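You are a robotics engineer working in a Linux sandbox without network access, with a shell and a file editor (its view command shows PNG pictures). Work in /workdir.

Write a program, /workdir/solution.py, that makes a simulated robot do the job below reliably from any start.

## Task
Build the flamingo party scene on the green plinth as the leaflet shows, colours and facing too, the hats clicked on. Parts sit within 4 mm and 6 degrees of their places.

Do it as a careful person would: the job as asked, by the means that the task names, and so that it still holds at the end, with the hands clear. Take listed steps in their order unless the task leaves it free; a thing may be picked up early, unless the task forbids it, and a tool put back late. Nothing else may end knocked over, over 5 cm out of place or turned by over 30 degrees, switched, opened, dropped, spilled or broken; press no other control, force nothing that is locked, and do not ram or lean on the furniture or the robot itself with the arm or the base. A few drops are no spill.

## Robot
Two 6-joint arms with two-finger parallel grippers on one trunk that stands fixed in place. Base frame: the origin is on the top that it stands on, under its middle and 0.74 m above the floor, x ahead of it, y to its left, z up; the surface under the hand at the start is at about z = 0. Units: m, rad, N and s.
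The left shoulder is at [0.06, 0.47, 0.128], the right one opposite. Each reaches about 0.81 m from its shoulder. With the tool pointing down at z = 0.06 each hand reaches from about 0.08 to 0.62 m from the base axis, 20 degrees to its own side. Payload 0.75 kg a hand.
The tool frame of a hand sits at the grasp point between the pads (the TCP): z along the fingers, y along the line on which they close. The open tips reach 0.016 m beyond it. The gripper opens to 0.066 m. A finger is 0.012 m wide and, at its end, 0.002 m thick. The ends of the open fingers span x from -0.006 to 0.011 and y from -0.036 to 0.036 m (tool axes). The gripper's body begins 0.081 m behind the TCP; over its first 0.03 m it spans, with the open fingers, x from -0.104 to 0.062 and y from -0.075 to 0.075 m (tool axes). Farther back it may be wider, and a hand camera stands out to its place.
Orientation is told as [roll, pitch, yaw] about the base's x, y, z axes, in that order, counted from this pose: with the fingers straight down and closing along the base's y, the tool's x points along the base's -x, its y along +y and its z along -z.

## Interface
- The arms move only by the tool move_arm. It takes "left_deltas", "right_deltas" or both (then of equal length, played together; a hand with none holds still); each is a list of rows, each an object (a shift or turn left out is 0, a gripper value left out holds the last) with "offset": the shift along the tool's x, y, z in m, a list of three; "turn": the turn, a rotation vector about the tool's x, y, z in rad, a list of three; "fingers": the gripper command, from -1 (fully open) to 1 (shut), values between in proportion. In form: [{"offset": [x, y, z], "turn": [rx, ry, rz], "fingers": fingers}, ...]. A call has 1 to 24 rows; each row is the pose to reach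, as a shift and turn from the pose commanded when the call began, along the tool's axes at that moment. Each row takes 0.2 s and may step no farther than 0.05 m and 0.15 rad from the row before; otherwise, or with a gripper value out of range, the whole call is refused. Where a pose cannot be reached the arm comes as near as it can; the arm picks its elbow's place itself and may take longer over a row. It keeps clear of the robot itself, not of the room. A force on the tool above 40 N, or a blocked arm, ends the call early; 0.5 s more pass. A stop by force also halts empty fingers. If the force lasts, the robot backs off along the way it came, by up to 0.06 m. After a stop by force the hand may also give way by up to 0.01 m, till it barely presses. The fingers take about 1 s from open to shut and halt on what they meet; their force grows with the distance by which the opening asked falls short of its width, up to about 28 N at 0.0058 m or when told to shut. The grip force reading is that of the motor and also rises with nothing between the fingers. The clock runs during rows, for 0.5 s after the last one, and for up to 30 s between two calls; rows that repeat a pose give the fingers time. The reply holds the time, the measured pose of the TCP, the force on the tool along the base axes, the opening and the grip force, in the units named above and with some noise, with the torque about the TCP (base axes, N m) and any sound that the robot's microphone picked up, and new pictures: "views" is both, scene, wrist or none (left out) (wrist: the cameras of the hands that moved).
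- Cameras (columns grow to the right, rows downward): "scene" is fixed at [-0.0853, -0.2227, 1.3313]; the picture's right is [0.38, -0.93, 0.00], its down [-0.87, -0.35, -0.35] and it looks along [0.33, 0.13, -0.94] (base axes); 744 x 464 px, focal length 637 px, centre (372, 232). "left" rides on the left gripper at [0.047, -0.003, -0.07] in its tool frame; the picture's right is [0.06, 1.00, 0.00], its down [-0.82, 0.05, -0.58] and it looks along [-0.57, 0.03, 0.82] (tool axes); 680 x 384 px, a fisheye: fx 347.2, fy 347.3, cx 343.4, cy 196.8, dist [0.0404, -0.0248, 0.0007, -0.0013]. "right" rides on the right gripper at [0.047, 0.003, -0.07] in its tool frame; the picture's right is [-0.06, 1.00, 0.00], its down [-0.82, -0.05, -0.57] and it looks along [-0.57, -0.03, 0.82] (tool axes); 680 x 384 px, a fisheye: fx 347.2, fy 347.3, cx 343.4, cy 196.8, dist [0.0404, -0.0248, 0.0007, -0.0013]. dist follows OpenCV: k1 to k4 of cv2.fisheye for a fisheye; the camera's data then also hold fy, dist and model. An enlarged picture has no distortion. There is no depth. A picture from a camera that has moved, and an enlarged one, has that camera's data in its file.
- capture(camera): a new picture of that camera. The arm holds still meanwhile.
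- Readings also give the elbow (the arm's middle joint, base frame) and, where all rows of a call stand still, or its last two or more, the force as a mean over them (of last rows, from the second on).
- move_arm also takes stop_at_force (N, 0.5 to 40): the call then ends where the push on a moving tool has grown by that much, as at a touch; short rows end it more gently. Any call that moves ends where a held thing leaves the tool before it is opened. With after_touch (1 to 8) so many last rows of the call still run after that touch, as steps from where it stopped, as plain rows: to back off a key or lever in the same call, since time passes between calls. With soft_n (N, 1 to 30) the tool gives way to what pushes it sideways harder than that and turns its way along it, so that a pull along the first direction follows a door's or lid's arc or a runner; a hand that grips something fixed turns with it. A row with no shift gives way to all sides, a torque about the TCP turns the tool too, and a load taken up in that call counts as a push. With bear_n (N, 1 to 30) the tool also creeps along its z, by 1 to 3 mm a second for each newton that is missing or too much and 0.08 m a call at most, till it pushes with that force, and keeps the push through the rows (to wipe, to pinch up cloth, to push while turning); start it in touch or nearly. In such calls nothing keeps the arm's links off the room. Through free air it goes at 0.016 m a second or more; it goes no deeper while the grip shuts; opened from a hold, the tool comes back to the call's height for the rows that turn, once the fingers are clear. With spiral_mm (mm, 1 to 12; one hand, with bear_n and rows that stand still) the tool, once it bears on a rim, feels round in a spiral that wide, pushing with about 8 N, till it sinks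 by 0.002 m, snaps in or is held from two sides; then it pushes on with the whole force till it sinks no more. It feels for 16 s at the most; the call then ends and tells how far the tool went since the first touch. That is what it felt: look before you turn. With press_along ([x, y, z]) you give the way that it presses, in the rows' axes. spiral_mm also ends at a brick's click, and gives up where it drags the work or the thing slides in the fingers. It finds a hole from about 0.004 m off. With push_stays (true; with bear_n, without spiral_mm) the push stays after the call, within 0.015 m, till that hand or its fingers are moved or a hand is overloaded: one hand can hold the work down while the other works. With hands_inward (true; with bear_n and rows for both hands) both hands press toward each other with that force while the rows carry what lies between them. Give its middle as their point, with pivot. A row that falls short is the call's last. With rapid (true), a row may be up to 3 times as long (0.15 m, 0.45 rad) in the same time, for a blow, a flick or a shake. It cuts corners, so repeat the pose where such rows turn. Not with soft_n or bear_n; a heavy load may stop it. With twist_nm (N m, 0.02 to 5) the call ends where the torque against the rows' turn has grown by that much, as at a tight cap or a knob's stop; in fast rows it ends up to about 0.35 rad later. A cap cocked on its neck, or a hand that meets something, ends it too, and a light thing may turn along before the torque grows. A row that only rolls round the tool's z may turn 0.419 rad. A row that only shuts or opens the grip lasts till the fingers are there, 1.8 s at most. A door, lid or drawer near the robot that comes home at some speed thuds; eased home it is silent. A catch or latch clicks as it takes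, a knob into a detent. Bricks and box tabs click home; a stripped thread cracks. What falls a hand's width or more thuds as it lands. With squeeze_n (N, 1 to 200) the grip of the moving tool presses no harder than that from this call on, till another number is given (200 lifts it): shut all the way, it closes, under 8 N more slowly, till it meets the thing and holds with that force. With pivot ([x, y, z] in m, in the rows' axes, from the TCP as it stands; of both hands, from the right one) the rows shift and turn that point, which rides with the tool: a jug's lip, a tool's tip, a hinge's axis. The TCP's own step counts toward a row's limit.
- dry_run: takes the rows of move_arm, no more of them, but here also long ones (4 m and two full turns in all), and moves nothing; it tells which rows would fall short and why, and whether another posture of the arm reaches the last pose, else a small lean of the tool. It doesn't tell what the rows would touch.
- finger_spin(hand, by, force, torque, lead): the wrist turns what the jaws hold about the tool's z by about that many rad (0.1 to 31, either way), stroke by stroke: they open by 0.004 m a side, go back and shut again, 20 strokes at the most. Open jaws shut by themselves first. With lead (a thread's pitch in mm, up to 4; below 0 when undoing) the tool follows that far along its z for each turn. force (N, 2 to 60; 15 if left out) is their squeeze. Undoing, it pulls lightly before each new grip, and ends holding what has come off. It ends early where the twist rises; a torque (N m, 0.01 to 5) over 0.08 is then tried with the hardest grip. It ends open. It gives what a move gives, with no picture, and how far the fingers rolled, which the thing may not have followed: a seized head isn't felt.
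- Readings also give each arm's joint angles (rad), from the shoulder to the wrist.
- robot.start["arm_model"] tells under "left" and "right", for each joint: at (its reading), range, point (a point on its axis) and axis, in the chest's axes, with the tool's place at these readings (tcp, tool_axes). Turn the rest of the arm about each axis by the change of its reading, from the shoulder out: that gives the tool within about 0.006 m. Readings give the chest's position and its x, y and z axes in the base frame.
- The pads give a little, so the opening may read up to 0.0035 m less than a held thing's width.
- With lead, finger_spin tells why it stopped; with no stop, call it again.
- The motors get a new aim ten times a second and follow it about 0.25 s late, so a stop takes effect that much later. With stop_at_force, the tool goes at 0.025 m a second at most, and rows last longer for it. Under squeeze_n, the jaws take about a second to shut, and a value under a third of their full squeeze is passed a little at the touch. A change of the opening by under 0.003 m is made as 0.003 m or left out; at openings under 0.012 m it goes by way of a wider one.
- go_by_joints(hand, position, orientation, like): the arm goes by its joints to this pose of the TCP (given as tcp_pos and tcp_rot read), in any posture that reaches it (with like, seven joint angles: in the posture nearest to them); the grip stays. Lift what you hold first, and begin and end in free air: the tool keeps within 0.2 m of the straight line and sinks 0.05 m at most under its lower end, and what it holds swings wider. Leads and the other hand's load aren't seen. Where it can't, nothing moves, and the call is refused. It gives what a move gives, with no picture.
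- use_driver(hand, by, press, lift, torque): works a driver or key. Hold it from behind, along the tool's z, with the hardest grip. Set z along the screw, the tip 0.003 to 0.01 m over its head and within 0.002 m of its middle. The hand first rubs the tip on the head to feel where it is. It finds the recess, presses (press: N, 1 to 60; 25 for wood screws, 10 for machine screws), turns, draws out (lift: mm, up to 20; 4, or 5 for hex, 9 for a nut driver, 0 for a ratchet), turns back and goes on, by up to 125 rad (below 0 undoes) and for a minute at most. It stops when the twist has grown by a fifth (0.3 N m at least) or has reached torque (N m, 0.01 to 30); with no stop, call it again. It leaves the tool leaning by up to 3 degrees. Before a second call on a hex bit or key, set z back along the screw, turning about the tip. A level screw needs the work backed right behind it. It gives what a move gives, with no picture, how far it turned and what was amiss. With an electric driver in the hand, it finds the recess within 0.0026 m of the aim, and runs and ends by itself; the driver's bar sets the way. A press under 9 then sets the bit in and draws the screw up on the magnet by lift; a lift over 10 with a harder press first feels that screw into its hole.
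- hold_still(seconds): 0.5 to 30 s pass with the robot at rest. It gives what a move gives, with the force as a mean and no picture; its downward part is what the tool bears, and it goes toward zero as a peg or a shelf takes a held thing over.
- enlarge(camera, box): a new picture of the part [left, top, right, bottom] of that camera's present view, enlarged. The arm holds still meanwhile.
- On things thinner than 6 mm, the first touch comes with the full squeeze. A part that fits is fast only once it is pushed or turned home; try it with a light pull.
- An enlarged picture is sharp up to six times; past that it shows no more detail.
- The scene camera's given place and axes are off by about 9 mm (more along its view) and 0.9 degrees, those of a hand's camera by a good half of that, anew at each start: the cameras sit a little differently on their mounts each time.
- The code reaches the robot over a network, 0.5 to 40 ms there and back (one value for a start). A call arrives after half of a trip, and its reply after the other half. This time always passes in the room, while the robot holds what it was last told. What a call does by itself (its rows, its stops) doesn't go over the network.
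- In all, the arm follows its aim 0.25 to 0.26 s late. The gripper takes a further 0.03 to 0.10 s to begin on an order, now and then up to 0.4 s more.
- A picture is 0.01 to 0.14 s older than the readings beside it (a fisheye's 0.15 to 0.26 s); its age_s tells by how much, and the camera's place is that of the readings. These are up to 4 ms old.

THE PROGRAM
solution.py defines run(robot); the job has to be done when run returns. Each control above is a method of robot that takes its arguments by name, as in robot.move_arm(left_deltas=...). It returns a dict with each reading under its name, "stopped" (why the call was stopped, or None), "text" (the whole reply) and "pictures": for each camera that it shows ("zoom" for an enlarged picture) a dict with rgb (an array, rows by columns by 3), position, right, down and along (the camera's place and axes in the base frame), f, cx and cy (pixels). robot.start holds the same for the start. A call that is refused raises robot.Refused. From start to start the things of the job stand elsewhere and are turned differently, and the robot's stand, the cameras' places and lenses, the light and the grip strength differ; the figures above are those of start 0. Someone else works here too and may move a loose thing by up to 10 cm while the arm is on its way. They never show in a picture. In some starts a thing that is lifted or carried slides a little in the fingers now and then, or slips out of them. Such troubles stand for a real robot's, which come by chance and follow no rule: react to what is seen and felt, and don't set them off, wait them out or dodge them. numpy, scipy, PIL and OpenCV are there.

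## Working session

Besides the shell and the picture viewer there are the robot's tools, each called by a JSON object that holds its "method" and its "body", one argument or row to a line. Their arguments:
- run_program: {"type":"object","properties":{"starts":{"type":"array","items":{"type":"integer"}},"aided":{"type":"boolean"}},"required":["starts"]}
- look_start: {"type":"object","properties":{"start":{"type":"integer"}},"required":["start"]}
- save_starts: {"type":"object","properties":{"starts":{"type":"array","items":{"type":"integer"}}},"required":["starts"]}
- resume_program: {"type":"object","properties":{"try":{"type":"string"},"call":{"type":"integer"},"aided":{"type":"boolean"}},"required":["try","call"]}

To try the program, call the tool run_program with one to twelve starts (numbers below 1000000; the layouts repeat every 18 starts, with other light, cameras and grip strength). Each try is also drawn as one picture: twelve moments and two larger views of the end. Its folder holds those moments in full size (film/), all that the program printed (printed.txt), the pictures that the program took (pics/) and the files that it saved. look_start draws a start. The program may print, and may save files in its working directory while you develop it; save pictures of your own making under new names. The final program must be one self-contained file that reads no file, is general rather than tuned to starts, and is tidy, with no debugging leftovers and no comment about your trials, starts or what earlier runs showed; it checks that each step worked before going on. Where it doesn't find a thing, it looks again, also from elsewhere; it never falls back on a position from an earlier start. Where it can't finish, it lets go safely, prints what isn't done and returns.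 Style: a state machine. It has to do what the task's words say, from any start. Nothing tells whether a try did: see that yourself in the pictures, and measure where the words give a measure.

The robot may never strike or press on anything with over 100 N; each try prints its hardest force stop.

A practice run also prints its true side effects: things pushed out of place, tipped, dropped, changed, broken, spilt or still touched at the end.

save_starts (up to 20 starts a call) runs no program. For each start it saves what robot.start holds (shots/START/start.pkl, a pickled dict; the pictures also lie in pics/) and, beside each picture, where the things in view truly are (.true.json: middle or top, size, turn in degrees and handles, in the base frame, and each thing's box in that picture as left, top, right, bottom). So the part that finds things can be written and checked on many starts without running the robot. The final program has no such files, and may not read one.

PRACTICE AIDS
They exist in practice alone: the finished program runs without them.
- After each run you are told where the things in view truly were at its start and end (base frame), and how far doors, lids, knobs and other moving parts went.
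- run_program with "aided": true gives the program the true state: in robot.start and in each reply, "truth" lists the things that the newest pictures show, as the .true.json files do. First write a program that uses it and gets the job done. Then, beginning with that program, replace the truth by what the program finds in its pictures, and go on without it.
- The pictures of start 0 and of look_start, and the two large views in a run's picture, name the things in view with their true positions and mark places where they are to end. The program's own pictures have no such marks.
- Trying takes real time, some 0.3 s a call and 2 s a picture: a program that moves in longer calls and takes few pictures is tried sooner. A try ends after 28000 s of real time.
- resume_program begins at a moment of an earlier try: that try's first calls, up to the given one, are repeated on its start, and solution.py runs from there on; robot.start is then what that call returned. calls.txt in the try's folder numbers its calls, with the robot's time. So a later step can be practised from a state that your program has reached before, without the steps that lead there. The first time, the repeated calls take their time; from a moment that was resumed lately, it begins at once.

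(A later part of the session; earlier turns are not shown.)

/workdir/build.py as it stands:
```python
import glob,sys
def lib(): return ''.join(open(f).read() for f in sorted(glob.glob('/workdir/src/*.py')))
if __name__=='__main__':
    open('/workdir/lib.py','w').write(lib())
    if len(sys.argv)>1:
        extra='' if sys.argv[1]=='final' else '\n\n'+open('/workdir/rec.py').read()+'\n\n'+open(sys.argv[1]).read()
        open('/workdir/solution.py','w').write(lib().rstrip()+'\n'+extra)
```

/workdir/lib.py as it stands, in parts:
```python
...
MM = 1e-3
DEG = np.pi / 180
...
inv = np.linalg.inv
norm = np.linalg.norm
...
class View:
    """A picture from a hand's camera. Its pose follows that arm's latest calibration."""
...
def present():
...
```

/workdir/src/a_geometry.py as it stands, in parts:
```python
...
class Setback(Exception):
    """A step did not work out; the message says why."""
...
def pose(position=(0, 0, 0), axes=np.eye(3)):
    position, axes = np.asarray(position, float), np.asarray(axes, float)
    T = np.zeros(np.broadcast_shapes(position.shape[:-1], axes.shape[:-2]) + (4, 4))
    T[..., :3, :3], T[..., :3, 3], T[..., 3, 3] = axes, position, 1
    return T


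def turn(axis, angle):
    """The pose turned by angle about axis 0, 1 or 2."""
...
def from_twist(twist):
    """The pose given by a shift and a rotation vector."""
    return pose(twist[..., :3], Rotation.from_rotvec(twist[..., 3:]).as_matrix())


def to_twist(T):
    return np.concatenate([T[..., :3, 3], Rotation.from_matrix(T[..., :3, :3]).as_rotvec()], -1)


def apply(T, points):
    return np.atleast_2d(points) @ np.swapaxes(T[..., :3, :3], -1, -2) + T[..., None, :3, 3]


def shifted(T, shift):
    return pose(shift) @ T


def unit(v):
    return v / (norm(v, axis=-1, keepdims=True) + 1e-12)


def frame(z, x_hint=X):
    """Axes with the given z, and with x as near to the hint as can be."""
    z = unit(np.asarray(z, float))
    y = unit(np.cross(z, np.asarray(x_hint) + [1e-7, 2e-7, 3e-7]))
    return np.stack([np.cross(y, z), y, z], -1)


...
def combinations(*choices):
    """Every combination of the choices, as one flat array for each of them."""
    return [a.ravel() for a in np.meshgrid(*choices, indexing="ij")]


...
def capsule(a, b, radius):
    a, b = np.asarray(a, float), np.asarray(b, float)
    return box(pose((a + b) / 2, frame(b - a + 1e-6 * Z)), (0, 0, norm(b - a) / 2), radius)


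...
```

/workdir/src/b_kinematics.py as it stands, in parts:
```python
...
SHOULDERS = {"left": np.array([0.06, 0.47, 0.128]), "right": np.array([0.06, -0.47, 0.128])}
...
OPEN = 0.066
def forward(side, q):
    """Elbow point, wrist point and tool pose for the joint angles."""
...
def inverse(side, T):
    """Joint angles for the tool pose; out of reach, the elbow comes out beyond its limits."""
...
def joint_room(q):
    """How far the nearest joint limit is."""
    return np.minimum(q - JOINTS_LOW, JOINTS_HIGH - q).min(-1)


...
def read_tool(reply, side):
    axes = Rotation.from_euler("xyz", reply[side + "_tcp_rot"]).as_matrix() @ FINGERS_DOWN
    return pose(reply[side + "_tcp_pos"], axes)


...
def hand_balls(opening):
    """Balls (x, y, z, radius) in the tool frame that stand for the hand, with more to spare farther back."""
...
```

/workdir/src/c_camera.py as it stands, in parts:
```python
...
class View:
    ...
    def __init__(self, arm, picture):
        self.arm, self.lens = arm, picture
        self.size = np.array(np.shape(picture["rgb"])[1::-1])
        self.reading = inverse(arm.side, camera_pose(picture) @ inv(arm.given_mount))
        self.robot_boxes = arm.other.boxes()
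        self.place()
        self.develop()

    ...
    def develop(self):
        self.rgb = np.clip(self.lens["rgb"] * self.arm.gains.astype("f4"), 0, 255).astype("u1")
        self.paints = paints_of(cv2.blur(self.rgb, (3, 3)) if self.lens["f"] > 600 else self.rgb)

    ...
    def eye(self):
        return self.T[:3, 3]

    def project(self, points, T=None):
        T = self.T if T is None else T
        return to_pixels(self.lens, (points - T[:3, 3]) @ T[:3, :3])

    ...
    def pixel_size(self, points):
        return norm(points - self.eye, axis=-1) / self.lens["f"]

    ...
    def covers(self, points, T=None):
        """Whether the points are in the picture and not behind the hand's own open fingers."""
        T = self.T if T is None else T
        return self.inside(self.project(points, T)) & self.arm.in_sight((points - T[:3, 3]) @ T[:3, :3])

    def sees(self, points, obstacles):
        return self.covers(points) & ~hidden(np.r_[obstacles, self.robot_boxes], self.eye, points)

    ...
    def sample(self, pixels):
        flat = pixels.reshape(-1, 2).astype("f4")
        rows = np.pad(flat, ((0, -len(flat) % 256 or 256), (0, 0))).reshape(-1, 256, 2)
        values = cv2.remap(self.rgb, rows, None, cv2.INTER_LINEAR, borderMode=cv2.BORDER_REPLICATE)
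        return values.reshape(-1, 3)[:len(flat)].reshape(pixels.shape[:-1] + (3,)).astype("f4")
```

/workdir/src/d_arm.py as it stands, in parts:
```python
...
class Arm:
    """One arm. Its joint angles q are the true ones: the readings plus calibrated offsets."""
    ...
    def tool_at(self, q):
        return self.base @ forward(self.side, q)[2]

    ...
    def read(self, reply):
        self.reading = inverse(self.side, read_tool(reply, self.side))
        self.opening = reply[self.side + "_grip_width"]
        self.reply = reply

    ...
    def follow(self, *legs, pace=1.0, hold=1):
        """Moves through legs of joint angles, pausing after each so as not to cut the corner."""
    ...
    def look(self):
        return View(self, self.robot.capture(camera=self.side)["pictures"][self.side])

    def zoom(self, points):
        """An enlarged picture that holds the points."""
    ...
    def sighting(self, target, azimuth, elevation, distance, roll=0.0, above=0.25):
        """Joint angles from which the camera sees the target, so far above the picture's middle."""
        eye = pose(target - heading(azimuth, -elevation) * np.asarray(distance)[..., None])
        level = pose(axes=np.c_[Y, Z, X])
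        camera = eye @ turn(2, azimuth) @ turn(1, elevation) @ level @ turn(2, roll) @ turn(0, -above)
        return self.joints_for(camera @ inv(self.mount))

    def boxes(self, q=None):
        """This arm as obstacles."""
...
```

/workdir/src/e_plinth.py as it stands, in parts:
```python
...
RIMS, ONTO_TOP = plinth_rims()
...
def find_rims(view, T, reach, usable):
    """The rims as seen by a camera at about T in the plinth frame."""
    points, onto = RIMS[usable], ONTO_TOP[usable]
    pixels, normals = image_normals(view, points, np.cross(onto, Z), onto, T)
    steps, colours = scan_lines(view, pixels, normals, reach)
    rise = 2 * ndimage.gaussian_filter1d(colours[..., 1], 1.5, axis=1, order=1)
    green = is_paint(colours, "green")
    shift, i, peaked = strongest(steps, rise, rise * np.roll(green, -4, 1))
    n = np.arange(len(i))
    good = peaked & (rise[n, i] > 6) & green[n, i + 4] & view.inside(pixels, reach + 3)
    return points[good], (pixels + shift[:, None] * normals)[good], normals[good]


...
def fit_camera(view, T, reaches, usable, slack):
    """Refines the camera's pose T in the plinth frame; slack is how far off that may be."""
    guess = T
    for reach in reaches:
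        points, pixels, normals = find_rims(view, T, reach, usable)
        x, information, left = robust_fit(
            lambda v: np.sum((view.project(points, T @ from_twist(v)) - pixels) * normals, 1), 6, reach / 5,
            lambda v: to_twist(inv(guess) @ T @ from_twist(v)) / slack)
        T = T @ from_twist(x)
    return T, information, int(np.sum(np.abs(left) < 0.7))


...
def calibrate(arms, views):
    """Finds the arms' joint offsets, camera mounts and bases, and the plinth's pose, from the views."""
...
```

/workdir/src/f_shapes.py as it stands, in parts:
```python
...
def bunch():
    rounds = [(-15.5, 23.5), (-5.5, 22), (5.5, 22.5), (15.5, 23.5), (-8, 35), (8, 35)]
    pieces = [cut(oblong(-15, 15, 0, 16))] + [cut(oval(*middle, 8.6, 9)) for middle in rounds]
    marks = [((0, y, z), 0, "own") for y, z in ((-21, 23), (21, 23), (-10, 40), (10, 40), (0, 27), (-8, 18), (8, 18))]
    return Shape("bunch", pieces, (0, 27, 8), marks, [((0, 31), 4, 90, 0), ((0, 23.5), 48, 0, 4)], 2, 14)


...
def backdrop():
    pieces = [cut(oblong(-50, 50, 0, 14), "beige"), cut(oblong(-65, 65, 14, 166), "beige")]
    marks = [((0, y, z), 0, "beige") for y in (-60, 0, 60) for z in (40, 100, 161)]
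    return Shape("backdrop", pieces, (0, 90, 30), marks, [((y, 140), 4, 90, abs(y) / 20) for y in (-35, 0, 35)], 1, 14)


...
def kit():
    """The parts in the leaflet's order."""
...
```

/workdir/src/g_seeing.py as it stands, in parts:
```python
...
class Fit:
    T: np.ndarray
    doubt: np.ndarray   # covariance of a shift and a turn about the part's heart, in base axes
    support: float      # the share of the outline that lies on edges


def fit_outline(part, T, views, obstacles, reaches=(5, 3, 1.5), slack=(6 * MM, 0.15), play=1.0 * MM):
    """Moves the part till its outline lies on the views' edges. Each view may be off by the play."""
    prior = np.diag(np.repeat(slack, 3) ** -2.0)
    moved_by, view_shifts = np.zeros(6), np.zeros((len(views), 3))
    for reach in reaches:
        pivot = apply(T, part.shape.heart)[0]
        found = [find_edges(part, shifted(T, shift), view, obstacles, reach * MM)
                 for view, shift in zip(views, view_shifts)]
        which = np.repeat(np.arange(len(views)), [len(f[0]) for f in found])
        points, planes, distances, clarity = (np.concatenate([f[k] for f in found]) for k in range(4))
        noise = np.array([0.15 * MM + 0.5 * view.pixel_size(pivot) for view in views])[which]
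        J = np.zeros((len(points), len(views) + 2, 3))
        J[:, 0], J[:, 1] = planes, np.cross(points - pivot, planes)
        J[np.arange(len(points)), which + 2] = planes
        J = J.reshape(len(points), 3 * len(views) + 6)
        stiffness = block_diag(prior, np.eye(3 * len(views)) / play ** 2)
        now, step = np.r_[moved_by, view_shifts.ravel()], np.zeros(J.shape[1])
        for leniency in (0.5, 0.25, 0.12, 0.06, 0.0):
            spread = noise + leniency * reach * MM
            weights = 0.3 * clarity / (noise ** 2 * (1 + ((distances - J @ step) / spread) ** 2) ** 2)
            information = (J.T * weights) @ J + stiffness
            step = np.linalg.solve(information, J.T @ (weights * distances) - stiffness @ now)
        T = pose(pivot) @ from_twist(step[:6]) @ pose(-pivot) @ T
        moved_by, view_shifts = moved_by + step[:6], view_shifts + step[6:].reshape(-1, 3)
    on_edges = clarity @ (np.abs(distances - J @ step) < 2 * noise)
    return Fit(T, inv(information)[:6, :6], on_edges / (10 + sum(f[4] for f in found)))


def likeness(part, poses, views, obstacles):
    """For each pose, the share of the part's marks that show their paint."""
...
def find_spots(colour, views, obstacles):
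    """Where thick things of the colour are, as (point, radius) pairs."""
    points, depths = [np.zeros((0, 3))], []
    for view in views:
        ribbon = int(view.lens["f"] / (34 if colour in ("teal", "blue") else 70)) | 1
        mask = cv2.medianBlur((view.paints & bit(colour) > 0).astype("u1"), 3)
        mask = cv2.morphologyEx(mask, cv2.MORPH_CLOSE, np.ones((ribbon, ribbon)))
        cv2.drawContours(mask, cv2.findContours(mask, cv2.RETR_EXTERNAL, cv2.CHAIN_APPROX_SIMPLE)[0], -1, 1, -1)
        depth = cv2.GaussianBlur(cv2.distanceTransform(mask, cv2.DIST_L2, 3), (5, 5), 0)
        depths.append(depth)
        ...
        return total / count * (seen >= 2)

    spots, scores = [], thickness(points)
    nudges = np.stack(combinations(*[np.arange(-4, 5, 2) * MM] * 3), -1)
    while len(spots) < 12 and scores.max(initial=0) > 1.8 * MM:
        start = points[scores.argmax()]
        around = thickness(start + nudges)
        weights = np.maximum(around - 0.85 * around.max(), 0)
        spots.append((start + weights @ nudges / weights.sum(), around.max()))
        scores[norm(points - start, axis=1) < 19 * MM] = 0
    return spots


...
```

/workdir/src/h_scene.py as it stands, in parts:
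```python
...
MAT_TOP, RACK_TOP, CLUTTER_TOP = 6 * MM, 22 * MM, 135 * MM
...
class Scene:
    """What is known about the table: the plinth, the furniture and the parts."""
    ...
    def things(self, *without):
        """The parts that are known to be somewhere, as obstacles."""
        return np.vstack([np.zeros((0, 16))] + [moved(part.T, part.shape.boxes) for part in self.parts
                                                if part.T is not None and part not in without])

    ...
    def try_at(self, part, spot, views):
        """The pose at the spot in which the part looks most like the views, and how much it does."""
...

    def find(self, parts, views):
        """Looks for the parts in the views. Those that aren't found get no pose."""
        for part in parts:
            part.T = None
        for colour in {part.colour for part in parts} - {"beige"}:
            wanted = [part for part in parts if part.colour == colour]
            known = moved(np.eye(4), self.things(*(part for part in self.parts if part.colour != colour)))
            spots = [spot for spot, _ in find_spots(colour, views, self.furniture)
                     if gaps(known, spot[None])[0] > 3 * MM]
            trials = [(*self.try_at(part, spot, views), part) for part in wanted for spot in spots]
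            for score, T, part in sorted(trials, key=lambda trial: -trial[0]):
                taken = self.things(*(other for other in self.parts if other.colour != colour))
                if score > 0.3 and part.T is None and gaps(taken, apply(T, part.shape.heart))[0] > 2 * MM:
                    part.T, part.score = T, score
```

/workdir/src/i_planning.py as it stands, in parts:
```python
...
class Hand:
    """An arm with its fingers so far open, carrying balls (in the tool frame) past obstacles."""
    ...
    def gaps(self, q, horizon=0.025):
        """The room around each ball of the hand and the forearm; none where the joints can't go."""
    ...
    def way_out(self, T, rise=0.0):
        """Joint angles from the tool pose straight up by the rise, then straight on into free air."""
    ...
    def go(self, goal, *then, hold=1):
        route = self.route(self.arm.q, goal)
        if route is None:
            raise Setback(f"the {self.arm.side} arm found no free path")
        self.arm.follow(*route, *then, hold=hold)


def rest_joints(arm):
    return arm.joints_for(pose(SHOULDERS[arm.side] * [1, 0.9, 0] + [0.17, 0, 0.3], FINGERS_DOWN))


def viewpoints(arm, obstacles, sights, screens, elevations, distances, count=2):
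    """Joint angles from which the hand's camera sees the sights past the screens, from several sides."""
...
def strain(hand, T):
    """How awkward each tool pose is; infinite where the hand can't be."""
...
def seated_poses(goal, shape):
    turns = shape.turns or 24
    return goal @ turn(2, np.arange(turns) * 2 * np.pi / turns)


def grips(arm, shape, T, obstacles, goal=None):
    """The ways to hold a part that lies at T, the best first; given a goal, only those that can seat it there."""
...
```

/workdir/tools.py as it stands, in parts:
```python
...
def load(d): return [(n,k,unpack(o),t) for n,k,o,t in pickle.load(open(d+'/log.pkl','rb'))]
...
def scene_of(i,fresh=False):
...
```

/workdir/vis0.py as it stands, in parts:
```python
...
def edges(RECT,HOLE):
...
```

```bash
cd /workdir
python3 - <<'E'
p='/workdir/src/g_seeing.py';s=open(p).read()
s=s.replace('''def fit_outline(part, T, views, obstacles, reaches=(5, 3, 1.5), slack=(6 * MM, 0.15), play=1.0 * MM):
    """Moves the part till its outline lies on the views' edges. Each view may be off by the play."""''','''def fit_outline(part, T, views, obstacles, reaches=(5, 3, 1.5), slack=(6 * MM, 0.15)):
    """Moves the part till its outline lies on the views' edges. Each view may be off by its play."""''')
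s=s.replace("np.eye(3 * len(views)) / play ** 2)","*(np.eye(3) / view.play ** 2 for view in views))")
s=s.replace('''    support: float      # the share of the outline that lies on edges
''','''    support: float      # the share of the outline that lies on edges
    shifts: np.ndarray  # how far off the part appears in each view
''').replace("for f in found)))\n","for f in found)), view_shifts)\n")
open(p,'w').write(s)
p='/workdir/src/c_camera.py';s=open(p).read()
s=s.replace('''        self.robot_boxes = arm.other.boxes()
''','''        self.robot_boxes = arm.other.boxes()
        self.play = 1 * MM      # how far things may lie from where this view shows them
''')
open(p,'w').write(s)
p='/workdir/src/f_shapes.py';s=open(p).read()
s=s.replace("((0, 23.5), 48, 0, 4)], 2, 14)","((0, 23.5), 48, 0, 4)], 1, 14)")
s=s.replace("for y in (-60, 0, 60) for z in (40, 100, 161)]","for y in (-61, 0, 61) for z in (19, 100, 162)]")
open(p,'w').write(s)
p='/workdir/src/g_seeing.py';s=open(p).read()
s+='''def shows_text(T, views):
    """Whether the backdrop's front, at the pose T, has the lettering on it."""
    y, z = combinations(np.arange(-34, 35), np.arange(137, 157))
    patch = apply(T, np.c_[0 * y - 2, y, z] * MM)
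    facing = [view for view in views if view.covers(patch).all()]
    if not facing:
        return True
    view = max(facing, key=lambda v: abs(unit(v.eye - patch[0]) @ T[:3, 0]) / v.pixel_size(patch[0]))
    dark, usual = np.percentile(view.sample(view.project(patch))[:, 1], (4, 70))
    return (dark < 0.82 * usual) == ((view.eye - patch[0]) @ T[:3, 0] < 0)


'''
open(p,'w').write(s)
p='/workdir/src/h_scene.py';s=open(p).read()
a=s.index('    def find(self')
s=s[:a]+'''    def try_in_racks(self, part, views):
        """The backdrop has no telling colour: it is looked for standing anywhere in a rack."""
        others, poses = self.obstacles(part), []
        for rack in self.racks:
            for k in (0, 1):
                x, y = combinations(np.arange(-rack[12 + k], rack[12 + k], 0.005), np.arange(-0.02, 0.021, 0.005))
                foot = pose((*rack[:2], RACK_TOP - part.shape.depth), rack[3:12].reshape(3, 3))
                poses += list(foot @ turn(2, k * np.pi / 2) @ pose(np.c_[x, y, 0 * x]))
        if not poses:
            return 0.0, None
        T = poses[likeness(part, np.array(poses), views, others).argmax()]
        views = [view for view in views if view.covers(apply(T, part.shape.heart))[0]]
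        if len(views) < 2:
            return 0.0, None
        fit = fit_outline(part, T, views, others, (6, 4, 2.5, 2), (5 * MM, 0.04))
        return 1.5 * fit.support, fit.T if shows_text(fit.T, views) else fit.T @ turn(2, np.pi)

    def find(self, parts, views):
        """Looks for the parts in the views. Those that aren't found are left without a pose."""
        for part in parts:
            part.T = None
        for colour in sorted({part.colour for part in parts}, reverse=True):
            wanted = [part for part in parts if part.colour == colour]
            unlike = [part for part in self.parts if part.colour != colour]
            if colour == "beige":
                trials = [(*self.try_in_racks(part, views), part) for part in wanted]
            else:
                spots = [spot for spot in find_spots(colour, views, self.furniture)
                         if gaps(self.things(*unlike), spot[None])[0] > 3 * MM]
                trials = [(*self.try_at(part, spot, views), part) for part in wanted for spot in spots]
            for score, T, part in sorted(trials, key=lambda trial: -trial[0]):
                if score > 0.35 and part.T is None:
                    if gaps(self.things(*unlike), apply(T, part.shape.heart))[0] > 2 * MM:
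                        part.T, part.score = self.tidied(part.shape, T), score

    def tidied(self, shape, T):
        """Of the poses that look the same: a lying round part's level one, a bunch's that faces the front."""
        if shape.turns == 0:
            return pose(T[:3, 3], frame(T[:3, 2], -Z if T[2, 2] < 0.95 else X))
        return T @ turn(2, np.pi) if shape.kind == "bunch" and T[:3, 0] @ self.plinth[:3, 0] < 0 else T

    def register(self, view, things):
        """Corrects a close view's pose by the plinth's rims in it. Tells how many of them it met."""
        rims = apply(self.plinth, RIMS)
        usable = view.sees(rims + 0.5 * MM * Z, things + 1.5 * MM * np.eye(16)[15])
        size = view.pixel_size(rims[usable]).mean() if usable.any() else 1.0
        reaches = [int(np.clip(reach * MM / size, 2, 30)) for reach in (3.5, 2, 1, 0.5)]
        T, _, count = fit_camera(view, inv(self.plinth) @ view.T, reaches, usable, np.repeat([1.5 * MM, 0.005], 3))
        if count > max(10, 0.3 * usable.sum()):
            view.T, view.play = self.plinth @ T, 0.15 * MM
        return count / (usable.sum() + 1)


'''
open(p,'w').write(s)
p='/workdir/src/g_seeing.py';s=open(p).read()
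s=s.replace('spots.append((start + weights @ nudges / weights.sum(), around.max()))','spots.append(start + weights @ nudges / weights.sum())').replace('Where thick things of the colour are, as (point, radius) pairs.','The middles of thick things of the colour, the thickest first.')
open(p,'w').write(s)
p='/workdir/src/e_plinth.py';s=open(p).read()
s=s.replace("int(np.sum(np.abs(left) < 0.7))","int(np.sum(np.abs(left) < 0.35 * reach))").replace("peaked & (rise[n, i] > 6)","peaked & (rise[n, i] > 4)")
open(p,'w').write(s)
E
cat > src/k_job.py <<'E'
# -------------------------------------------------------- the state machine

# The first look round, for the left hand (mirrored for the right): the point of the table looked at,
# azimuth and elevation of the line of sight, its length, and the camera's roll.
SURVEY = [(0.31, 0.0, -75, 50, 0.30, 0), (0.31, 0.0, -50, 70, 0.3, -70), (0.31, 0.0, -30, 65, 0.30, 0),
          (0.31, 0.0, -50, 70, 0.3, 60), (0.31, 0.0, -5, 55, 0.28, 0), (0.42, 0.1, -10, 70, 0.3, 0),
          (0.42, 0.2, 0, 50, 0.33, 0), (0.42, 0.33, 25, 60, 0.3, 0), (0.42, 0.36, -30, 75, 0.3, 0),
          (0.42, 0.2, -40, 70, 0.3, 0), (0.2, 0.12, -60, 75, 0.33, 0), (0.17, 0.1, -120, 65, 0.33, 0),
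          (0.15, 0.22, -115, 75, 0.33, 0), (0.2, 0.33, -90, 70, 0.33, 0), (0.22, 0.4, -40, 85, 0.33, 0),
          (0.26, 0.46, 15, 70, 0.33, 0)]


class Job:
    """Each state is a method that does its step, checks it, and returns the next state."""

    def __init__(self, robot):
        self.arms = [Arm(robot, side) for side in SHOULDERS]
        self.arms[0].other, self.arms[1].other = self.arms[::-1]
        self.scene = self.part = self.grip = None
        self.views = []

    # ---- helpers

    def free_hand(self, arm):
        return Hand(arm, self.scene.obstacles())

    def park(self, arm):
        if np.abs(arm.q - rest_joints(arm)).max() > 0.1:
            self.free_hand(arm).go(rest_joints(arm))

    def close_views(self, arm, sights, frame_points, screens, elevations, distances):
        views = []
        for q in viewpoints(arm, self.scene.obstacles(), sights, screens, elevations, distances):
            self.free_hand(arm).go(q, hold=3)
            views.append(arm.zoom(frame_points))
        return views

    def all_grips(self, T, goal):
        obstacles = self.scene.obstacles(self.part)
        return sorted((grip for arm in self.arms for grip in grips(arm, self.part.shape, T, obstacles, goal)),
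                      key=lambda grip: grip.cost)

    # ---- states

    def survey(self):
        views = []
        self.arms[0].follow(rest_joints(self.arms[0]))
        for arm in self.arms[::-1]:
            mirror = np.sign(SHOULDERS[arm.side][1])
            for x, y, azimuth, elevation, distance, roll in SURVEY:
                target = np.array([x, y * mirror if y else -0.04, 0.02])
                arm.follow(arm.sighting(target, mirror * azimuth * DEG, elevation * DEG, distance, mirror * roll * DEG),
                           hold=2)
                views.append(arm.look())
            arm.follow(rest_joints(arm))
        self.scene = Scene(calibrate(self.arms, views), views)
        self.scene.find(self.scene.parts, views)
        return self.choose

    def choose(self):
        self.part = next((part for part in self.scene.parts if not part.seated and part.T is not None), None)
        return self.locate if self.part else None

    def locate(self):
        part, scene = self.part, self.scene
        for arm in self.arms:
            self.park(arm)
        options = self.all_grips(part.T, scene.goal(part)) or self.all_grips(part.T, None)
        arm = options[0].arm if options else min(self.arms, key=lambda a: norm(SHOULDERS[a.side] - part.heart))
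        sights = apply(part.T, part.shape.mark_points[:, :] * [0, 1, 1])
        extent = norm(part.shape.corners - part.shape.heart, axis=1).max() + 0.012
        around = part.heart + extent * np.r_[np.eye(3), -np.eye(3)]
        distance = max(0.17, 2.3 * extent)
        self.views = self.close_views(arm, sights, around, scene.obstacles(part), (50, 35, 65, 80),
                                      (distance, distance + 0.05, distance + 0.11))
        scene.find([part], self.views)
        if part.T is None:
            raise Setback(f"the {part} is not where it was")
        return self.plan

    def plan(self):
        part, scene = self.part, self.scene
        obstacles, goal = scene.obstacles(part), scene.goal(part)
        for grip in self.all_grips(part.T, goal)[:30]:
            T = part.T @ grip.G
            if (grip.hand(obstacles).way_out(T) is not None
                    and grip.hand(obstacles, part.shape).way_out(T, 0.018) is not None):
                self.grip = grip
                return self.grasp
        raise Setback(f"no way to hold the {part}")

    def grasp(self):
        part, scene, grip = self.part, self.scene, self.grip
        arm, obstacles = grip.arm, scene.obstacles(part)
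        self.park(arm.other)
        way = grip.hand(obstacles).way_out(part.T @ grip.G)
        arm.grip(grip.opening)
        Hand(arm, scene.obstacles(), grip.opening).go(way[-1], way[::-1], hold=2)
        log("grasp error", 1000 * to_twist(inv(part.T @ grip.G) @ arm.tool))
        arm.grip(0)
        log("width", arm.opening, arm.reply[arm.side + "_grasp_force"])
        self.held = inv(arm.tool) @ part.T
        grip.G = inv(self.held)
        arm.follow(grip.hand(obstacles, part.shape).way_out(arm.tool, 0.018), hold=2)
        part.T = arm.tool @ self.held
        return self.carry

    def seating(self):
        """The seated pose that suits the part as it lies in the hand."""
        part, grip = self.part, self.grip
        poses = seated_poses(self.scene.goal(part), part.shape)
        return poses[strain(grip.hand(self.scene.obstacles(part)), poses @ grip.G).argmin()]

    def carry(self):
        part, scene, grip = self.part, self.scene, self.grip
        self.target = self.seating()
        hand = grip.hand(scene.obstacles(part), part.shape)
        way = hand.way_out(shifted(self.target @ grip.G, (part.shape.depth + 0.008) * Z), 0.008)
        hand.go(way[-1], way[::-1], hold=2)
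        part.T = grip.arm.tool @ inv(grip.G)
        return self.align

    def measure(self):
        """Lets the other hand see how the part lies in the fingers."""
        part, scene, grip = self.part, self.scene, self.grip
        part.T = grip.arm.tool @ inv(grip.G)
        foot, mouth = part.T[:3, 3], scene.mouth(part)[:3, 3]
        sights = np.r_[[mouth + 1 * MM * Z], apply(part.T, np.outer((0, 0.15, 0.3), part.shape.height * Z))]
        around = np.r_[apply(part.T, part.shape.corners), mouth + 0.03 * np.r_[np.eye(3)[:2], -np.eye(3)[:2]]]
        self.views = self.close_views(grip.arm.other, sights, around, scene.obstacles(part), (30, 20, 40, 52),
                                      (0.16, 0.2, 0.26, 0.33))
        log("rims", [scene.register(view, scene.things()) for view in self.views])
        fit = fit_outline(part, part.T, self.views, scene.obstacles(part), (7, 5, 3, 1.5, 0.7))
        log("in hand", 1000 * to_twist(inv(part.T) @ fit.T), fit.support, 1000 * np.sqrt(np.diag(fit.doubt)))
        part.T, grip.G = fit.T, inv(fit.T) @ grip.arm.tool

    def align(self):
        self.measure()
        return None


E
cat > rec.py <<'E'
import pickle, time, traceback, copy, os
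LOG=[];CALLS=[0]
def pack(o):
    o=dict(o)
    if 'pictures' in o: o['pictures']={c:{**p,'rgb':np.zeros(0)} for c,p in o['pictures'].items()}
    return o
class Rec:
    def __init__(s,r): s.r=r; s.start=r.start; s.Refused=r.Refused; s.tag=''
    def __getattr__(s,n):
        def f(**kw):
            CALLS[0]+=1
            o=getattr(s.r,n)(**kw); LOG.append((n,kw,pack(o),s.tag)); s.t=o.get('t',s.__dict__.get('t',0)); return o
        return f
def log(*a): print(*[round(x,3) if isinstance(x,float) else x for x in a],file=open('dev.txt','a'))
class Pk(pickle.Pickler):
    def persistent_id(s,o):
        if isinstance(o,Rec): return ('robot',)
        if isinstance(o,type) and globals().get(o.__name__) is o and o.__module__==Rec.__module__: return ('class',o.__name__)
    def reducer_override(s,o):
        if type(o).__module__==Rec.__module__ and not isinstance(o,type):
            d=dict(o.__dict__)
            if isinstance(o,View):
                d['lens']={**d['lens'],'rgb':cv2.imencode('.jpg',np.ascontiguousarray(d['lens']['rgb'],'u1'),[1,97])[1]};del d['rgb'],d['paints']
            if isinstance(o,Arm): d['reply']=pack(d['reply']);d['lens']={**d['lens'],'rgb':np.zeros(d['lens']['rgb'].shape[:2]+(0,))}
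            return object.__new__,(type(o),),d
        return NotImplemented
def save(o,f):
    with open(f,'wb') as h: Pk(h).dump(o)
def restore(f,robot):
    class U(pickle.Unpickler):
        def persistent_load(s,p): return robot if p[0]=='robot' else globals()[p[1]]
    job,name,calls=U(open(f,'rb')).load()
    for v in job.views: v.lens['rgb']=cv2.imdecode(v.lens['rgb'],1);v.develop()
    for p,n in zip(job.scene.parts,kit()): p.shape,p.seat=n.shape,n.seat
    CALLS[0]=calls
    return job,name
def step(job,state,robot):
    """runs one state, logging and saving"""
    robot.tag=state.__name__;t=time.process_time()
    if job.scene is not None: save((job,state.__name__,CALLS[0]),'s%04d_%s.pkl'%(CALLS[0],state.__name__))
    log('==',CALLS[0],state.__name__,job.part,'t=%.0f cpu=%.0f'%(robot.__dict__.get('t',0),t))
    return state()
def run(robot):
    np.set_printoptions(precision=2,suppress=True,linewidth=200)
    try: main(Rec(robot))
    except Exception: log(traceback.format_exc()); print(traceback.format_exc()[-600:])
    finally: pickle.dump(LOG,open('log.pkl','wb'))
E
cat > exp/e1.py <<'E'
def main(robot):
    job=Job(robot);state=job.survey
    while state: state=step(job,state,robot)
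    save((job,'align',CALLS[0]),'s%04d_end.pkl'%CALLS[0])
    log([(str(p),p.T is not None and round(p.score,2)) for p in job.scene.parts])
E
python3 - <<'E'
from tools import *
A,V,S,tr=scene_of(0)
for a in A.values():
    m=np.sign(SHOULDERS[a.side][1]);out=[]
    for x,y,az,el,d,r in SURVEY:
        q=a.sighting(np.array([x,y*m if y else -.04,.02]),m*az*DEG,el*DEG,d,m*r*DEG);c=apply(a.tool_at(q),hand_balls(OPEN)[:,:3]);r_=hand_balls(OPEN)[:,3]
        out.append((round(joint_room(q),2),round((c[:,2]-r_).min(),2),round((c[:,0]+r_).max(),2),round((norm(c[:,:2],axis=1)-r_).min(),2),round((np.abs(c[:,1])+r_).max(),2)))
    print(np.array(out).T)
S.find(S.parts[-1:],V);print(S.parts[-1].score,inv(S.plinth)@S.parts[-1].T)
E
python3 build.py exp/e1.py
```

```text
[[0.91 0.77 0.37 0.25 0.48 0.36 0.78 0.68 0.42 0.48 0.33 0.51 0.37 0.36 0.16 0.3 ]
 [0.18 0.2  0.21 0.21 0.18 0.22 0.21 0.2  0.22 0.22 0.25 0.24 0.25 0.25 0.26 0.25]
 [0.36 0.41 0.35 0.31 0.3  0.49 0.35 0.43 0.51 0.49 0.28 0.3  0.25 0.29 0.35 0.32]
 [0.21 0.23 0.18 0.15 0.12 0.32 0.25 0.37 0.47 0.37 0.16 0.17 0.18 0.33 0.37 0.41]
 [0.2  0.16 0.09 0.13 0.11 0.2  0.29 0.38 0.46 0.31 0.22 0.24 0.31 0.47 0.46 0.54]]
[[0.85 0.81 0.57 0.58 0.7  0.37 0.8  0.7  0.46 0.52 0.36 0.56 0.4  0.38 0.19 0.34]
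 [0.17 0.19 0.2  0.19 0.17 0.21 0.2  0.19 0.21 0.21 0.24 0.23 0.24 0.24 0.24 0.24]
 [0.35 0.41 0.35 0.3  0.31 0.49 0.36 0.44 0.51 0.48 0.27 0.29 0.24 0.28 0.34 0.32]
 [0.24 0.25 0.18 0.15 0.12 0.32 0.24 0.37 0.46 0.36 0.15 0.16 0.18 0.32 0.36 0.41]
 [0.27 0.22 0.16 0.14 0.13 0.19 0.28 0.37 0.45 0.31 0.22 0.25 0.32 0.47 0.46 0.53]]
1.2825662 [[ 1.    0.   -0.    0.17]
 [-0.    1.    0.    0.24]
 [ 0.   -0.    1.   -0.02]
 [ 0.    0.    0.    1.  ]]
```

{"method": "run_program", "body": {
  "starts": [0,7]
}}

```text
start 0: the program ran to its end; ended at 139 s after 83 calls; force stops 0; side effects: fs blue gift is still touched; picture: runs/015_start0/film.png
truly, at the start (base frame, m): flamingo figure middle [0.427, 0.23, 0.067], turned -90.0 degrees; flamingo figure middle [0.427, 0.15, 0.061], turned -90.0 degrees; balloon bunch middle [0.377, 0.23, 0.03], turned -90.0 degrees; balloon bunch middle [0.377, 0.15, 0.03], turned -90.0 degrees; balloon bunch middle [0.327, 0.19, 0.03], turned -90.0 degrees; backdrop middle [0.477, 0.19, 0.091], turned -90.0 degrees; tall balloon middle [0.427, -0.346, 0.065], turned -90.0 degrees; tall balloon middle [0.467, -0.224, 0.065], turned -90.0 degrees; short balloon middle [0.394, -0.36, 0.026], turned -59.0 degrees; short balloon middle [0.484, -0.373, 0.011], turned 122.0 degrees; tall balloon middle [0.466, -0.304, 0.065], turned -90.0 degrees; tall balloon middle [0.428, -0.264, 0.065], turned -90.0 degrees; short balloon middle [0.315, -0.21, 0.013], turned 158.0 degrees; short balloon middle [0.433, -0.148, 0.013], turned -61.0 degrees; toy present middle [0.239, -0.387, 0.014], turned 92.0 degrees; toy present middle [0.234, -0.215, 0.02], turned 71.0 degrees
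truly, at the end (base frame, m): flamingo figure middle [0.427, 0.23, 0.067], turned -90.0 degrees; flamingo figure middle [0.427, 0.15, 0.061], turned -90.0 degrees; balloon bunch middle [0.377, 0.23, 0.03], turned -90.0 degrees; balloon bunch middle [0.377, 0.15, 0.03], turned -90.0 degrees; balloon bunch middle [0.327, 0.19, 0.03], turned -90.0 degrees; backdrop middle [0.477, 0.19, 0.091], turned -90.0 degrees; tall balloon middle [0.427, -0.346, 0.065], turned -90.0 degrees; tall balloon middle [0.467, -0.224, 0.065], turned -90.0 degrees; short balloon middle [0.394, -0.36, 0.026], turned -59.0 degrees; short balloon middle [0.484, -0.373, 0.011], turned 122.0 degrees; tall balloon middle [0.466, -0.304, 0.065], turned -90.0 degrees; tall balloon middle [0.428, -0.264, 0.065], turned -90.0 degrees; short balloon middle [0.315, -0.21, 0.013], turned 158.0 degrees; short balloon middle [0.433, -0.148, 0.013], turned -61.0 degrees; toy present middle [0.266, -0.062, 0.044], turned 90.0 degrees; party hat middle [0.286, 0.107, 0.012], turned -151.0 degrees

start 7: the program ran to its end; ended at 113 s after 70 calls; force stops 0; side effects: none; picture: runs/015_start7/film.png
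truly, at the start (base frame, m): flamingo figure middle [0.427, 0.23, 0.067], turned -90.0 degrees; flamingo figure middle [0.427, 0.15, 0.061], turned -90.0 degrees; balloon bunch middle [0.377, 0.23, 0.03], turned -90.0 degrees; balloon bunch middle [0.377, 0.15, 0.03], turned -90.0 degrees; balloon bunch middle [0.327, 0.19, 0.03], turned -90.0 degrees; backdrop middle [0.477, 0.19, 0.091], turned -90.0 degrees; tall balloon middle [0.426, -0.346, 0.065], turned -90.0 degrees; tall balloon middle [0.468, -0.224, 0.065], turned -90.0 degrees; short balloon middle [0.501, -0.381, 0.009], turned -33.0 degrees; short balloon middle [0.344, -0.387, 0.007], turned 91.0 degrees; tall balloon middle [0.466, -0.304, 0.065], turned -90.0 degrees; tall balloon middle [0.427, -0.264, 0.065], turned -90.0 degrees; short balloon middle [0.48, -0.147, 0.013], turned 33.0 degrees; short balloon middle [0.426, 0.025, 0.013], turned -13.0 degrees; toy present middle [0.209, -0.384, 0.014], turned -31.0 degrees; toy present middle [0.181, -0.223, 0.008], turned 93.0 degrees
truly, at the end (base frame, m): flamingo figure middle [0.427, 0.23, 0.067], turned -90.0 degrees; flamingo figure middle [0.427, 0.15, 0.061], turned -90.0 degrees; balloon bunch middle [0.377, 0.23, 0.03], turned -90.0 degrees; balloon bunch middle [0.377, 0.15, 0.03], turned -90.0 degrees; balloon bunch middle [0.327, 0.19, 0.03], turned -90.0 degrees; backdrop middle [0.477, 0.19, 0.091], turned -90.0 degrees; tall balloon middle [0.426, -0.346, 0.065], turned -90.0 degrees; tall balloon middle [0.468, -0.224, 0.065], turned -90.0 degrees; short balloon middle [0.501, -0.381, 0.009], turned -33.0 degrees; short balloon middle [0.344, -0.387, 0.007], turned 91.0 degrees; tall balloon middle [0.466, -0.304,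 0.065], turned -90.0 degrees; tall balloon middle [0.427, -0.264, 0.065], turned -90.0 degrees; short balloon middle [0.48, -0.147, 0.013], turned 33.0 degrees; short balloon middle [0.426, 0.025, 0.013], turned -13.0 degrees; toy present middle [0.209, -0.384, 0.014], turned -31.0 degrees; toy present middle [0.181, -0.223, 0.008], turned 93.0 degrees
^^^^^^^^^^^^^^^^^^^^
  File "solution.py", line 1438, in close_views
    self.free_hand(arm).go(q, hold=3)
    ~~~~~~~~~~~~~~~~~~~~~~^^^^^^^^^^^
  File "solution.py", line 1315, in go
    self.arm.follow(*route, *then, hold=hold)
    ~~~~~~~~~~~~~~~^^^^^^^^^^^^^^^^^^^^^^^^^^
  File "solution.py", line 451, in follow
    self.send(aims[1:-1] + aims[-1:] * hold)
    ~~~~~~~~~^^^^^^^^^^^^^^^^^^^^^^^^^^^^^^^
  File "solution.py", line 439, in send
    raise Setback(f"the {self.side} arm was stopped: {reply['stopped'] or 'out of reach'}")
<run_path>.Setback: the right arm was stopped: out of reach
```

```bash
cd /workdir && for d in $(ls -d runs/* | tail -2); do echo $d; cat $d/dev.txt; tail -4 $d/calls.txt | cut -c1-200; done
```

```text
runs/015_start0
== 0 survey None t=0 cpu=1
== 69 choose None t=81 cpu=35
== 69 locate blue present t=81 cpu=35
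== 73 plan blue present t=117 cpu=35
== 73 grasp blue present t=117 cpu=35
grasp error [-0.87 -0.52 -0.63  1.65 -0.78 -1.41]
width 0.015 27.8
== 78 carry blue present t=128 cpu=35
== 79 align blue present t=131 cpu=35
rims [np.float64(0.575), np.float64(0.7383177570093458)]
in hand [-1.05  0.19 -1.93  9.33  7.61 10.01] 0.79816514 [ 0.15  0.24  0.21 14.88  9.47 23.88]
[('teal present', False), ('blue present', np.float64(0.76)), ('pink bunch', np.float64(0.89)), ('yellow bunch', np.float64(0.88)), ('purple bunch', np.float64(0.93)), ('pink short balloon', np.float64(0.86)), ('yellow short balloon', np.float64(0.93)), ('orange short balloon', np.float64(0.85)), ('purple short balloon', np.float64(0.83)), ('pink flamingo', np.float64(0.83)), ('orange flamingo', np.float64(0.81)), ('yellow hat', np.float64(0.86)), ('teal hat', np.float64(0.75)), ('purple tall balloon', np.float64(0.7)), ('yellow tall balloon', np.float64(0.84)), ('orange tall balloon', np.float64(0.79)), ('pink tall balloon', np.float64(0.73)), ('beige backdrop', np.float32(1.24))]
80 134.8 s move_arm
81 134.8 s enlarge
82 138.6 s move_arm
83 138.6 s enlarge
runs/015_start7
== 0 survey None t=0 cpu=1
== 69 choose None t=80 cpu=35
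== 69 locate teal present t=80 cpu=35
Traceback (most recent call last):
  File "solution.py", line 1590, in run
    try: main(Rec(robot))
         ~~~~^^^^^^^^^^^^
  File "solution.py", line 1597, in main
    while state: state=step(job,state,robot)
                       ~~~~^^^^^^^^^^^^^^^^^
  File "solution.py", line 1587, in step
    return state()
  File "solution.py", line 1478, in locate
    self.views = self.close_views(arm, sights, around, scene.obstacles(part), (50, 35, 65, 80),
                 ~~~~~~~~~~~~~~~~^^^^^^^^^^^^^^^^^^^^^^^^^^^^^^^^^^^^^^^^^^^^^^^^^^^^^^^^^^^^^^
  File "solution.py", line 1438, in close_views
    self.free_hand(arm).go(q, hold=3)
    ~~~~~~~~~~~~~~~~~~~~~~^^^^^^^^^^^
  File "solution.py", line 1315, in go
    self.arm.follow(*route, *then, hold=hold)
    ~~~~~~~~~~~~~~~^^^^^^^^^^^^^^^^^^^^^^^^^^
  File "solution.py", line 451, in follow
    self.send(aims[1:-1] + aims[-1:] * hold)
    ~~~~~~~~~^^^^^^^^^^^^^^^^^^^^^^^^^^^^^^^
  File "solution.py", line 439, in send
    raise Setback(f"the {self.side} arm was stopped: {reply['stopped'] or 'out of reach'}")
<run_path>.Setback: the right arm was stopped: out of reach

67 79.2 s move_arm
68 79.3 s capture
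69 80.4 s move_arm
70 112.7 s move_arm
```

```bash
cd /workdir && wc -l src/*.py && cat >> tools.py <<'E'
exec(compile(open('/workdir/rec.py').read(),'/workdir/rec.py','exec'))
def rundir(n,s=None): return sorted(glob.glob('/workdir/runs/%03d_start%s*'%(n,'' if s is None else s)),key=len)[0]
def calls(d): return pickle.load(open(d+'/log.pkl','rb'))
def state(d,call,name='*'): return restore(sorted(glob.glob('%s/s%04d_%s.pkl'%(d,call,name)),key=os.path.getmtime)[0],None)[0]
def views_in(d,job,lo,hi):
    """views rebuilt from the pictures of calls lo..hi (no resume offset)"""
    V=[];L=calls(d);A={a.side:a for a in job.arms};off=int(open(d+'/calls.txt').read().split('\\n')[-2].split()[0])-len(L) if 0 else 0
    for i,(n,k,o,t) in enumerate(L,1):
        if 'left_tcp_pos' in o:
            for a in job.arms: a.read(o)
        if lo<=i<=hi and n in('capture','enlarge') and k['camera']!='scene':
            (c,p),=o['pictures'].items();f=glob.glob('%s/pics/%03d_*.png'%(d,i))[0]
            V.append(View(A[k['camera']],{**p,'rgb':cv2.imread(f)[:,:,::-1]}))
    return V
E
python3 - <<'E'
from tools import *
d=rundir(15,7);L=calls(d);n,k,o,t=L[-1];print(o['text'][:900]);print(len(k['right_deltas']))
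print(sorted(os.listdir(d+'/pics'))[-8:])
j=state(d,69);a=j.arms[1];print(a.aim, inverse('right',read_tool(o,'right')))
T0=forward('right',a.aim)[2]
for r in k['right_deltas']: print(inverse('right',T0@from_twist(np.r_[r['offset'],r['turn']])))
E
```

```text
  137 src/a_geometry.py
   93 src/b_kinematics.py
  132 src/c_camera.py
  129 src/d_arm.py
  217 src/e_plinth.py
  174 src/f_shapes.py
  161 src/g_seeing.py
  173 src/h_scene.py
  188 src/i_planning.py
  141 src/k_job.py
 1545 total
t: 112.7
left_tcp_pos: [0.2297, 0.4223, 0.3026]
left_tcp_rot: [0.0, -0.005, -0.002]
left_ft_force: [-0.6, 1.2, -1.3]
left_moment: [-0.03, -0.06, -0.01]
left_grip_width: 0.066
left_grasp_force: 0.1
left_joint angles: [0.276, -0.567, 0.0, 1.836, -0.002, 1.869, 0.272]
left_elbow: [-0.0468, 0.5001, 0.4132]
right_tcp_pos: [0.1882, -0.4226, 0.1048]
right_tcp_rot: [-0.007, -0.344, 1.038]
right_ft_force: [5.8, 0.2, 3.2]
right_moment: [-0.05, 0.25, 0.05]
right_grip_width: 0.066
right_grasp_force: 0.1
right_joint angles: [-0.106, -0.904, 0.0, 2.702, 0.33, 1.21, -1.241]
right_elbow: [-0.138, -0.449, 0.36]
right hand out of reach, approached as far as the arm can: row 9 (row 9: the arm would meet the robot's body; short by 0.006 m and 0.035 rad)
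right joints allow a turn about the tool's z of: [1.396, 0.0]
chest position: [0.0001, 0.0001, 0.128]
chest axes: [[1.0, 0.0, 0.0], [0.0, 1.0, 0.0], [0.0, 0
12
['074_left.json', '074_left.png', '076_left.json', '076_left.png', '079_left.json', '079_left.png', '081_left.json', '081_left.png']
[ 0.27 -0.57  1.83 -0.    1.87  0.27] [-0.11 -0.9   2.7   0.33  1.21 -1.24]
[ 0.23 -0.61  1.93  0.04  1.79  0.09]
[ 0.18 -0.65  2.03  0.08  1.72 -0.08]
[ 0.14 -0.69  2.13  0.12  1.64 -0.26]
[ 0.09 -0.73  2.23  0.15  1.56 -0.43]
[ 0.05 -0.77  2.33  0.19  1.49 -0.6 ]
[ 0.   -0.81  2.43  0.23  1.41 -0.78]
[-0.04 -0.85  2.53  0.27  1.34 -0.95]
[-0.09 -0.89  2.63  0.31  1.26 -1.12]
[-0.13 -0.93  2.73  0.35  1.19 -1.3 ]
[-0.13 -0.93  2.73  0.35  1.19 -1.3 ]
[-0.13 -0.93  2.73  0.35  1.19 -1.3 ]
[-0.13 -0.93  2.73  0.35  1.19 -1.3 ]
```

```bash
cd /workdir
cat > exp/dry.py <<'E'
def main(robot):
    job=Job(robot);rng=np.random.default_rng(int(abs(robot.start['left_tcp_pos'][0])*1e5));out=[]
    for a in job.arms: a.follow(rest_joints(a))
    a=job.arms[1]
    T0=forward(a.side,a.aim)[2]
    while len(out)<260:
        p=rng.uniform((-.05,-.6,.02),(.35,.1,.3));z=unit(rng.normal(size=3)*.8-Z)
        if z[2]>.1: continue
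        q=inverse(a.side,pose(p,frame(z,rng.normal(size=3))))
        if joint_room(q)<0 or abs(q[0])>2.2: continue
        e,w,T=forward(a.side,q);b=hand_balls(OPEN);c=apply(T,b[:,:3]);sh=SHOULDERS[a.side]
        g=gaps(np.r_[capsule(sh*[1,1,0],sh,.05),capsule(sh,e,.04),capsule(0*Z,Z,.05),capsule(e,w+.1*unit(e-w),.03)],c,b[:,3],.1).min()
        if not -.01<g<.07 or (c[:,2]-b[:,3]).min()<0: continue
        aims=np.linspace(a.aim,q,9)[1:]
        tw=to_twist(inv(T0)@forward(a.side,aims)[2])
        try: o=robot.dry_run(right_deltas=[{'offset':t[:3].tolist(),'turn':t[3:].tolist()} for t in tw])
        except robot.Refused as r: log(r);continue
        out.append((aims,o['text']))
    pickle.dump(out,open('dry.pkl','wb'))
E
python3 build.py exp/dry.py
python3 - <<'E'
from tools import *
d=rundir(15,0);print(sorted(os.listdir(d+'/pics'))[:12]);print(open(d+'/calls.txt').read()[:400])
E
```

```text
['000_left.json', '000_left.png', '000_right.json', '000_right.png', '000_scene.json', '000_scene.png', '006_right.json', '006_right.png', '008_right.json', '008_right.png', '011_right.json', '011_right.png']
1 0.8 s go_by_joints
2 3.1 s move_arm
3 3.8 s go_by_joints
4 6.9 s move_arm
5 6.9 s capture
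6 10.3 s move_arm
7 10.3 s capture
8 12.7 s move_arm
9 12.7 s capture
10 15.6 s move_arm
11 15.6 s capture
12 19.1 s move_arm
13 19.1 s capture
14 20.9 s move_arm
15 20.9 s capture
16 22.6 s move_arm
17 22.6 s capture
18 24.4 s move_arm
19 24.4 s capture
20 26.9 s move_arm
21 26.9 s capture
22 28.7 s move_a
```

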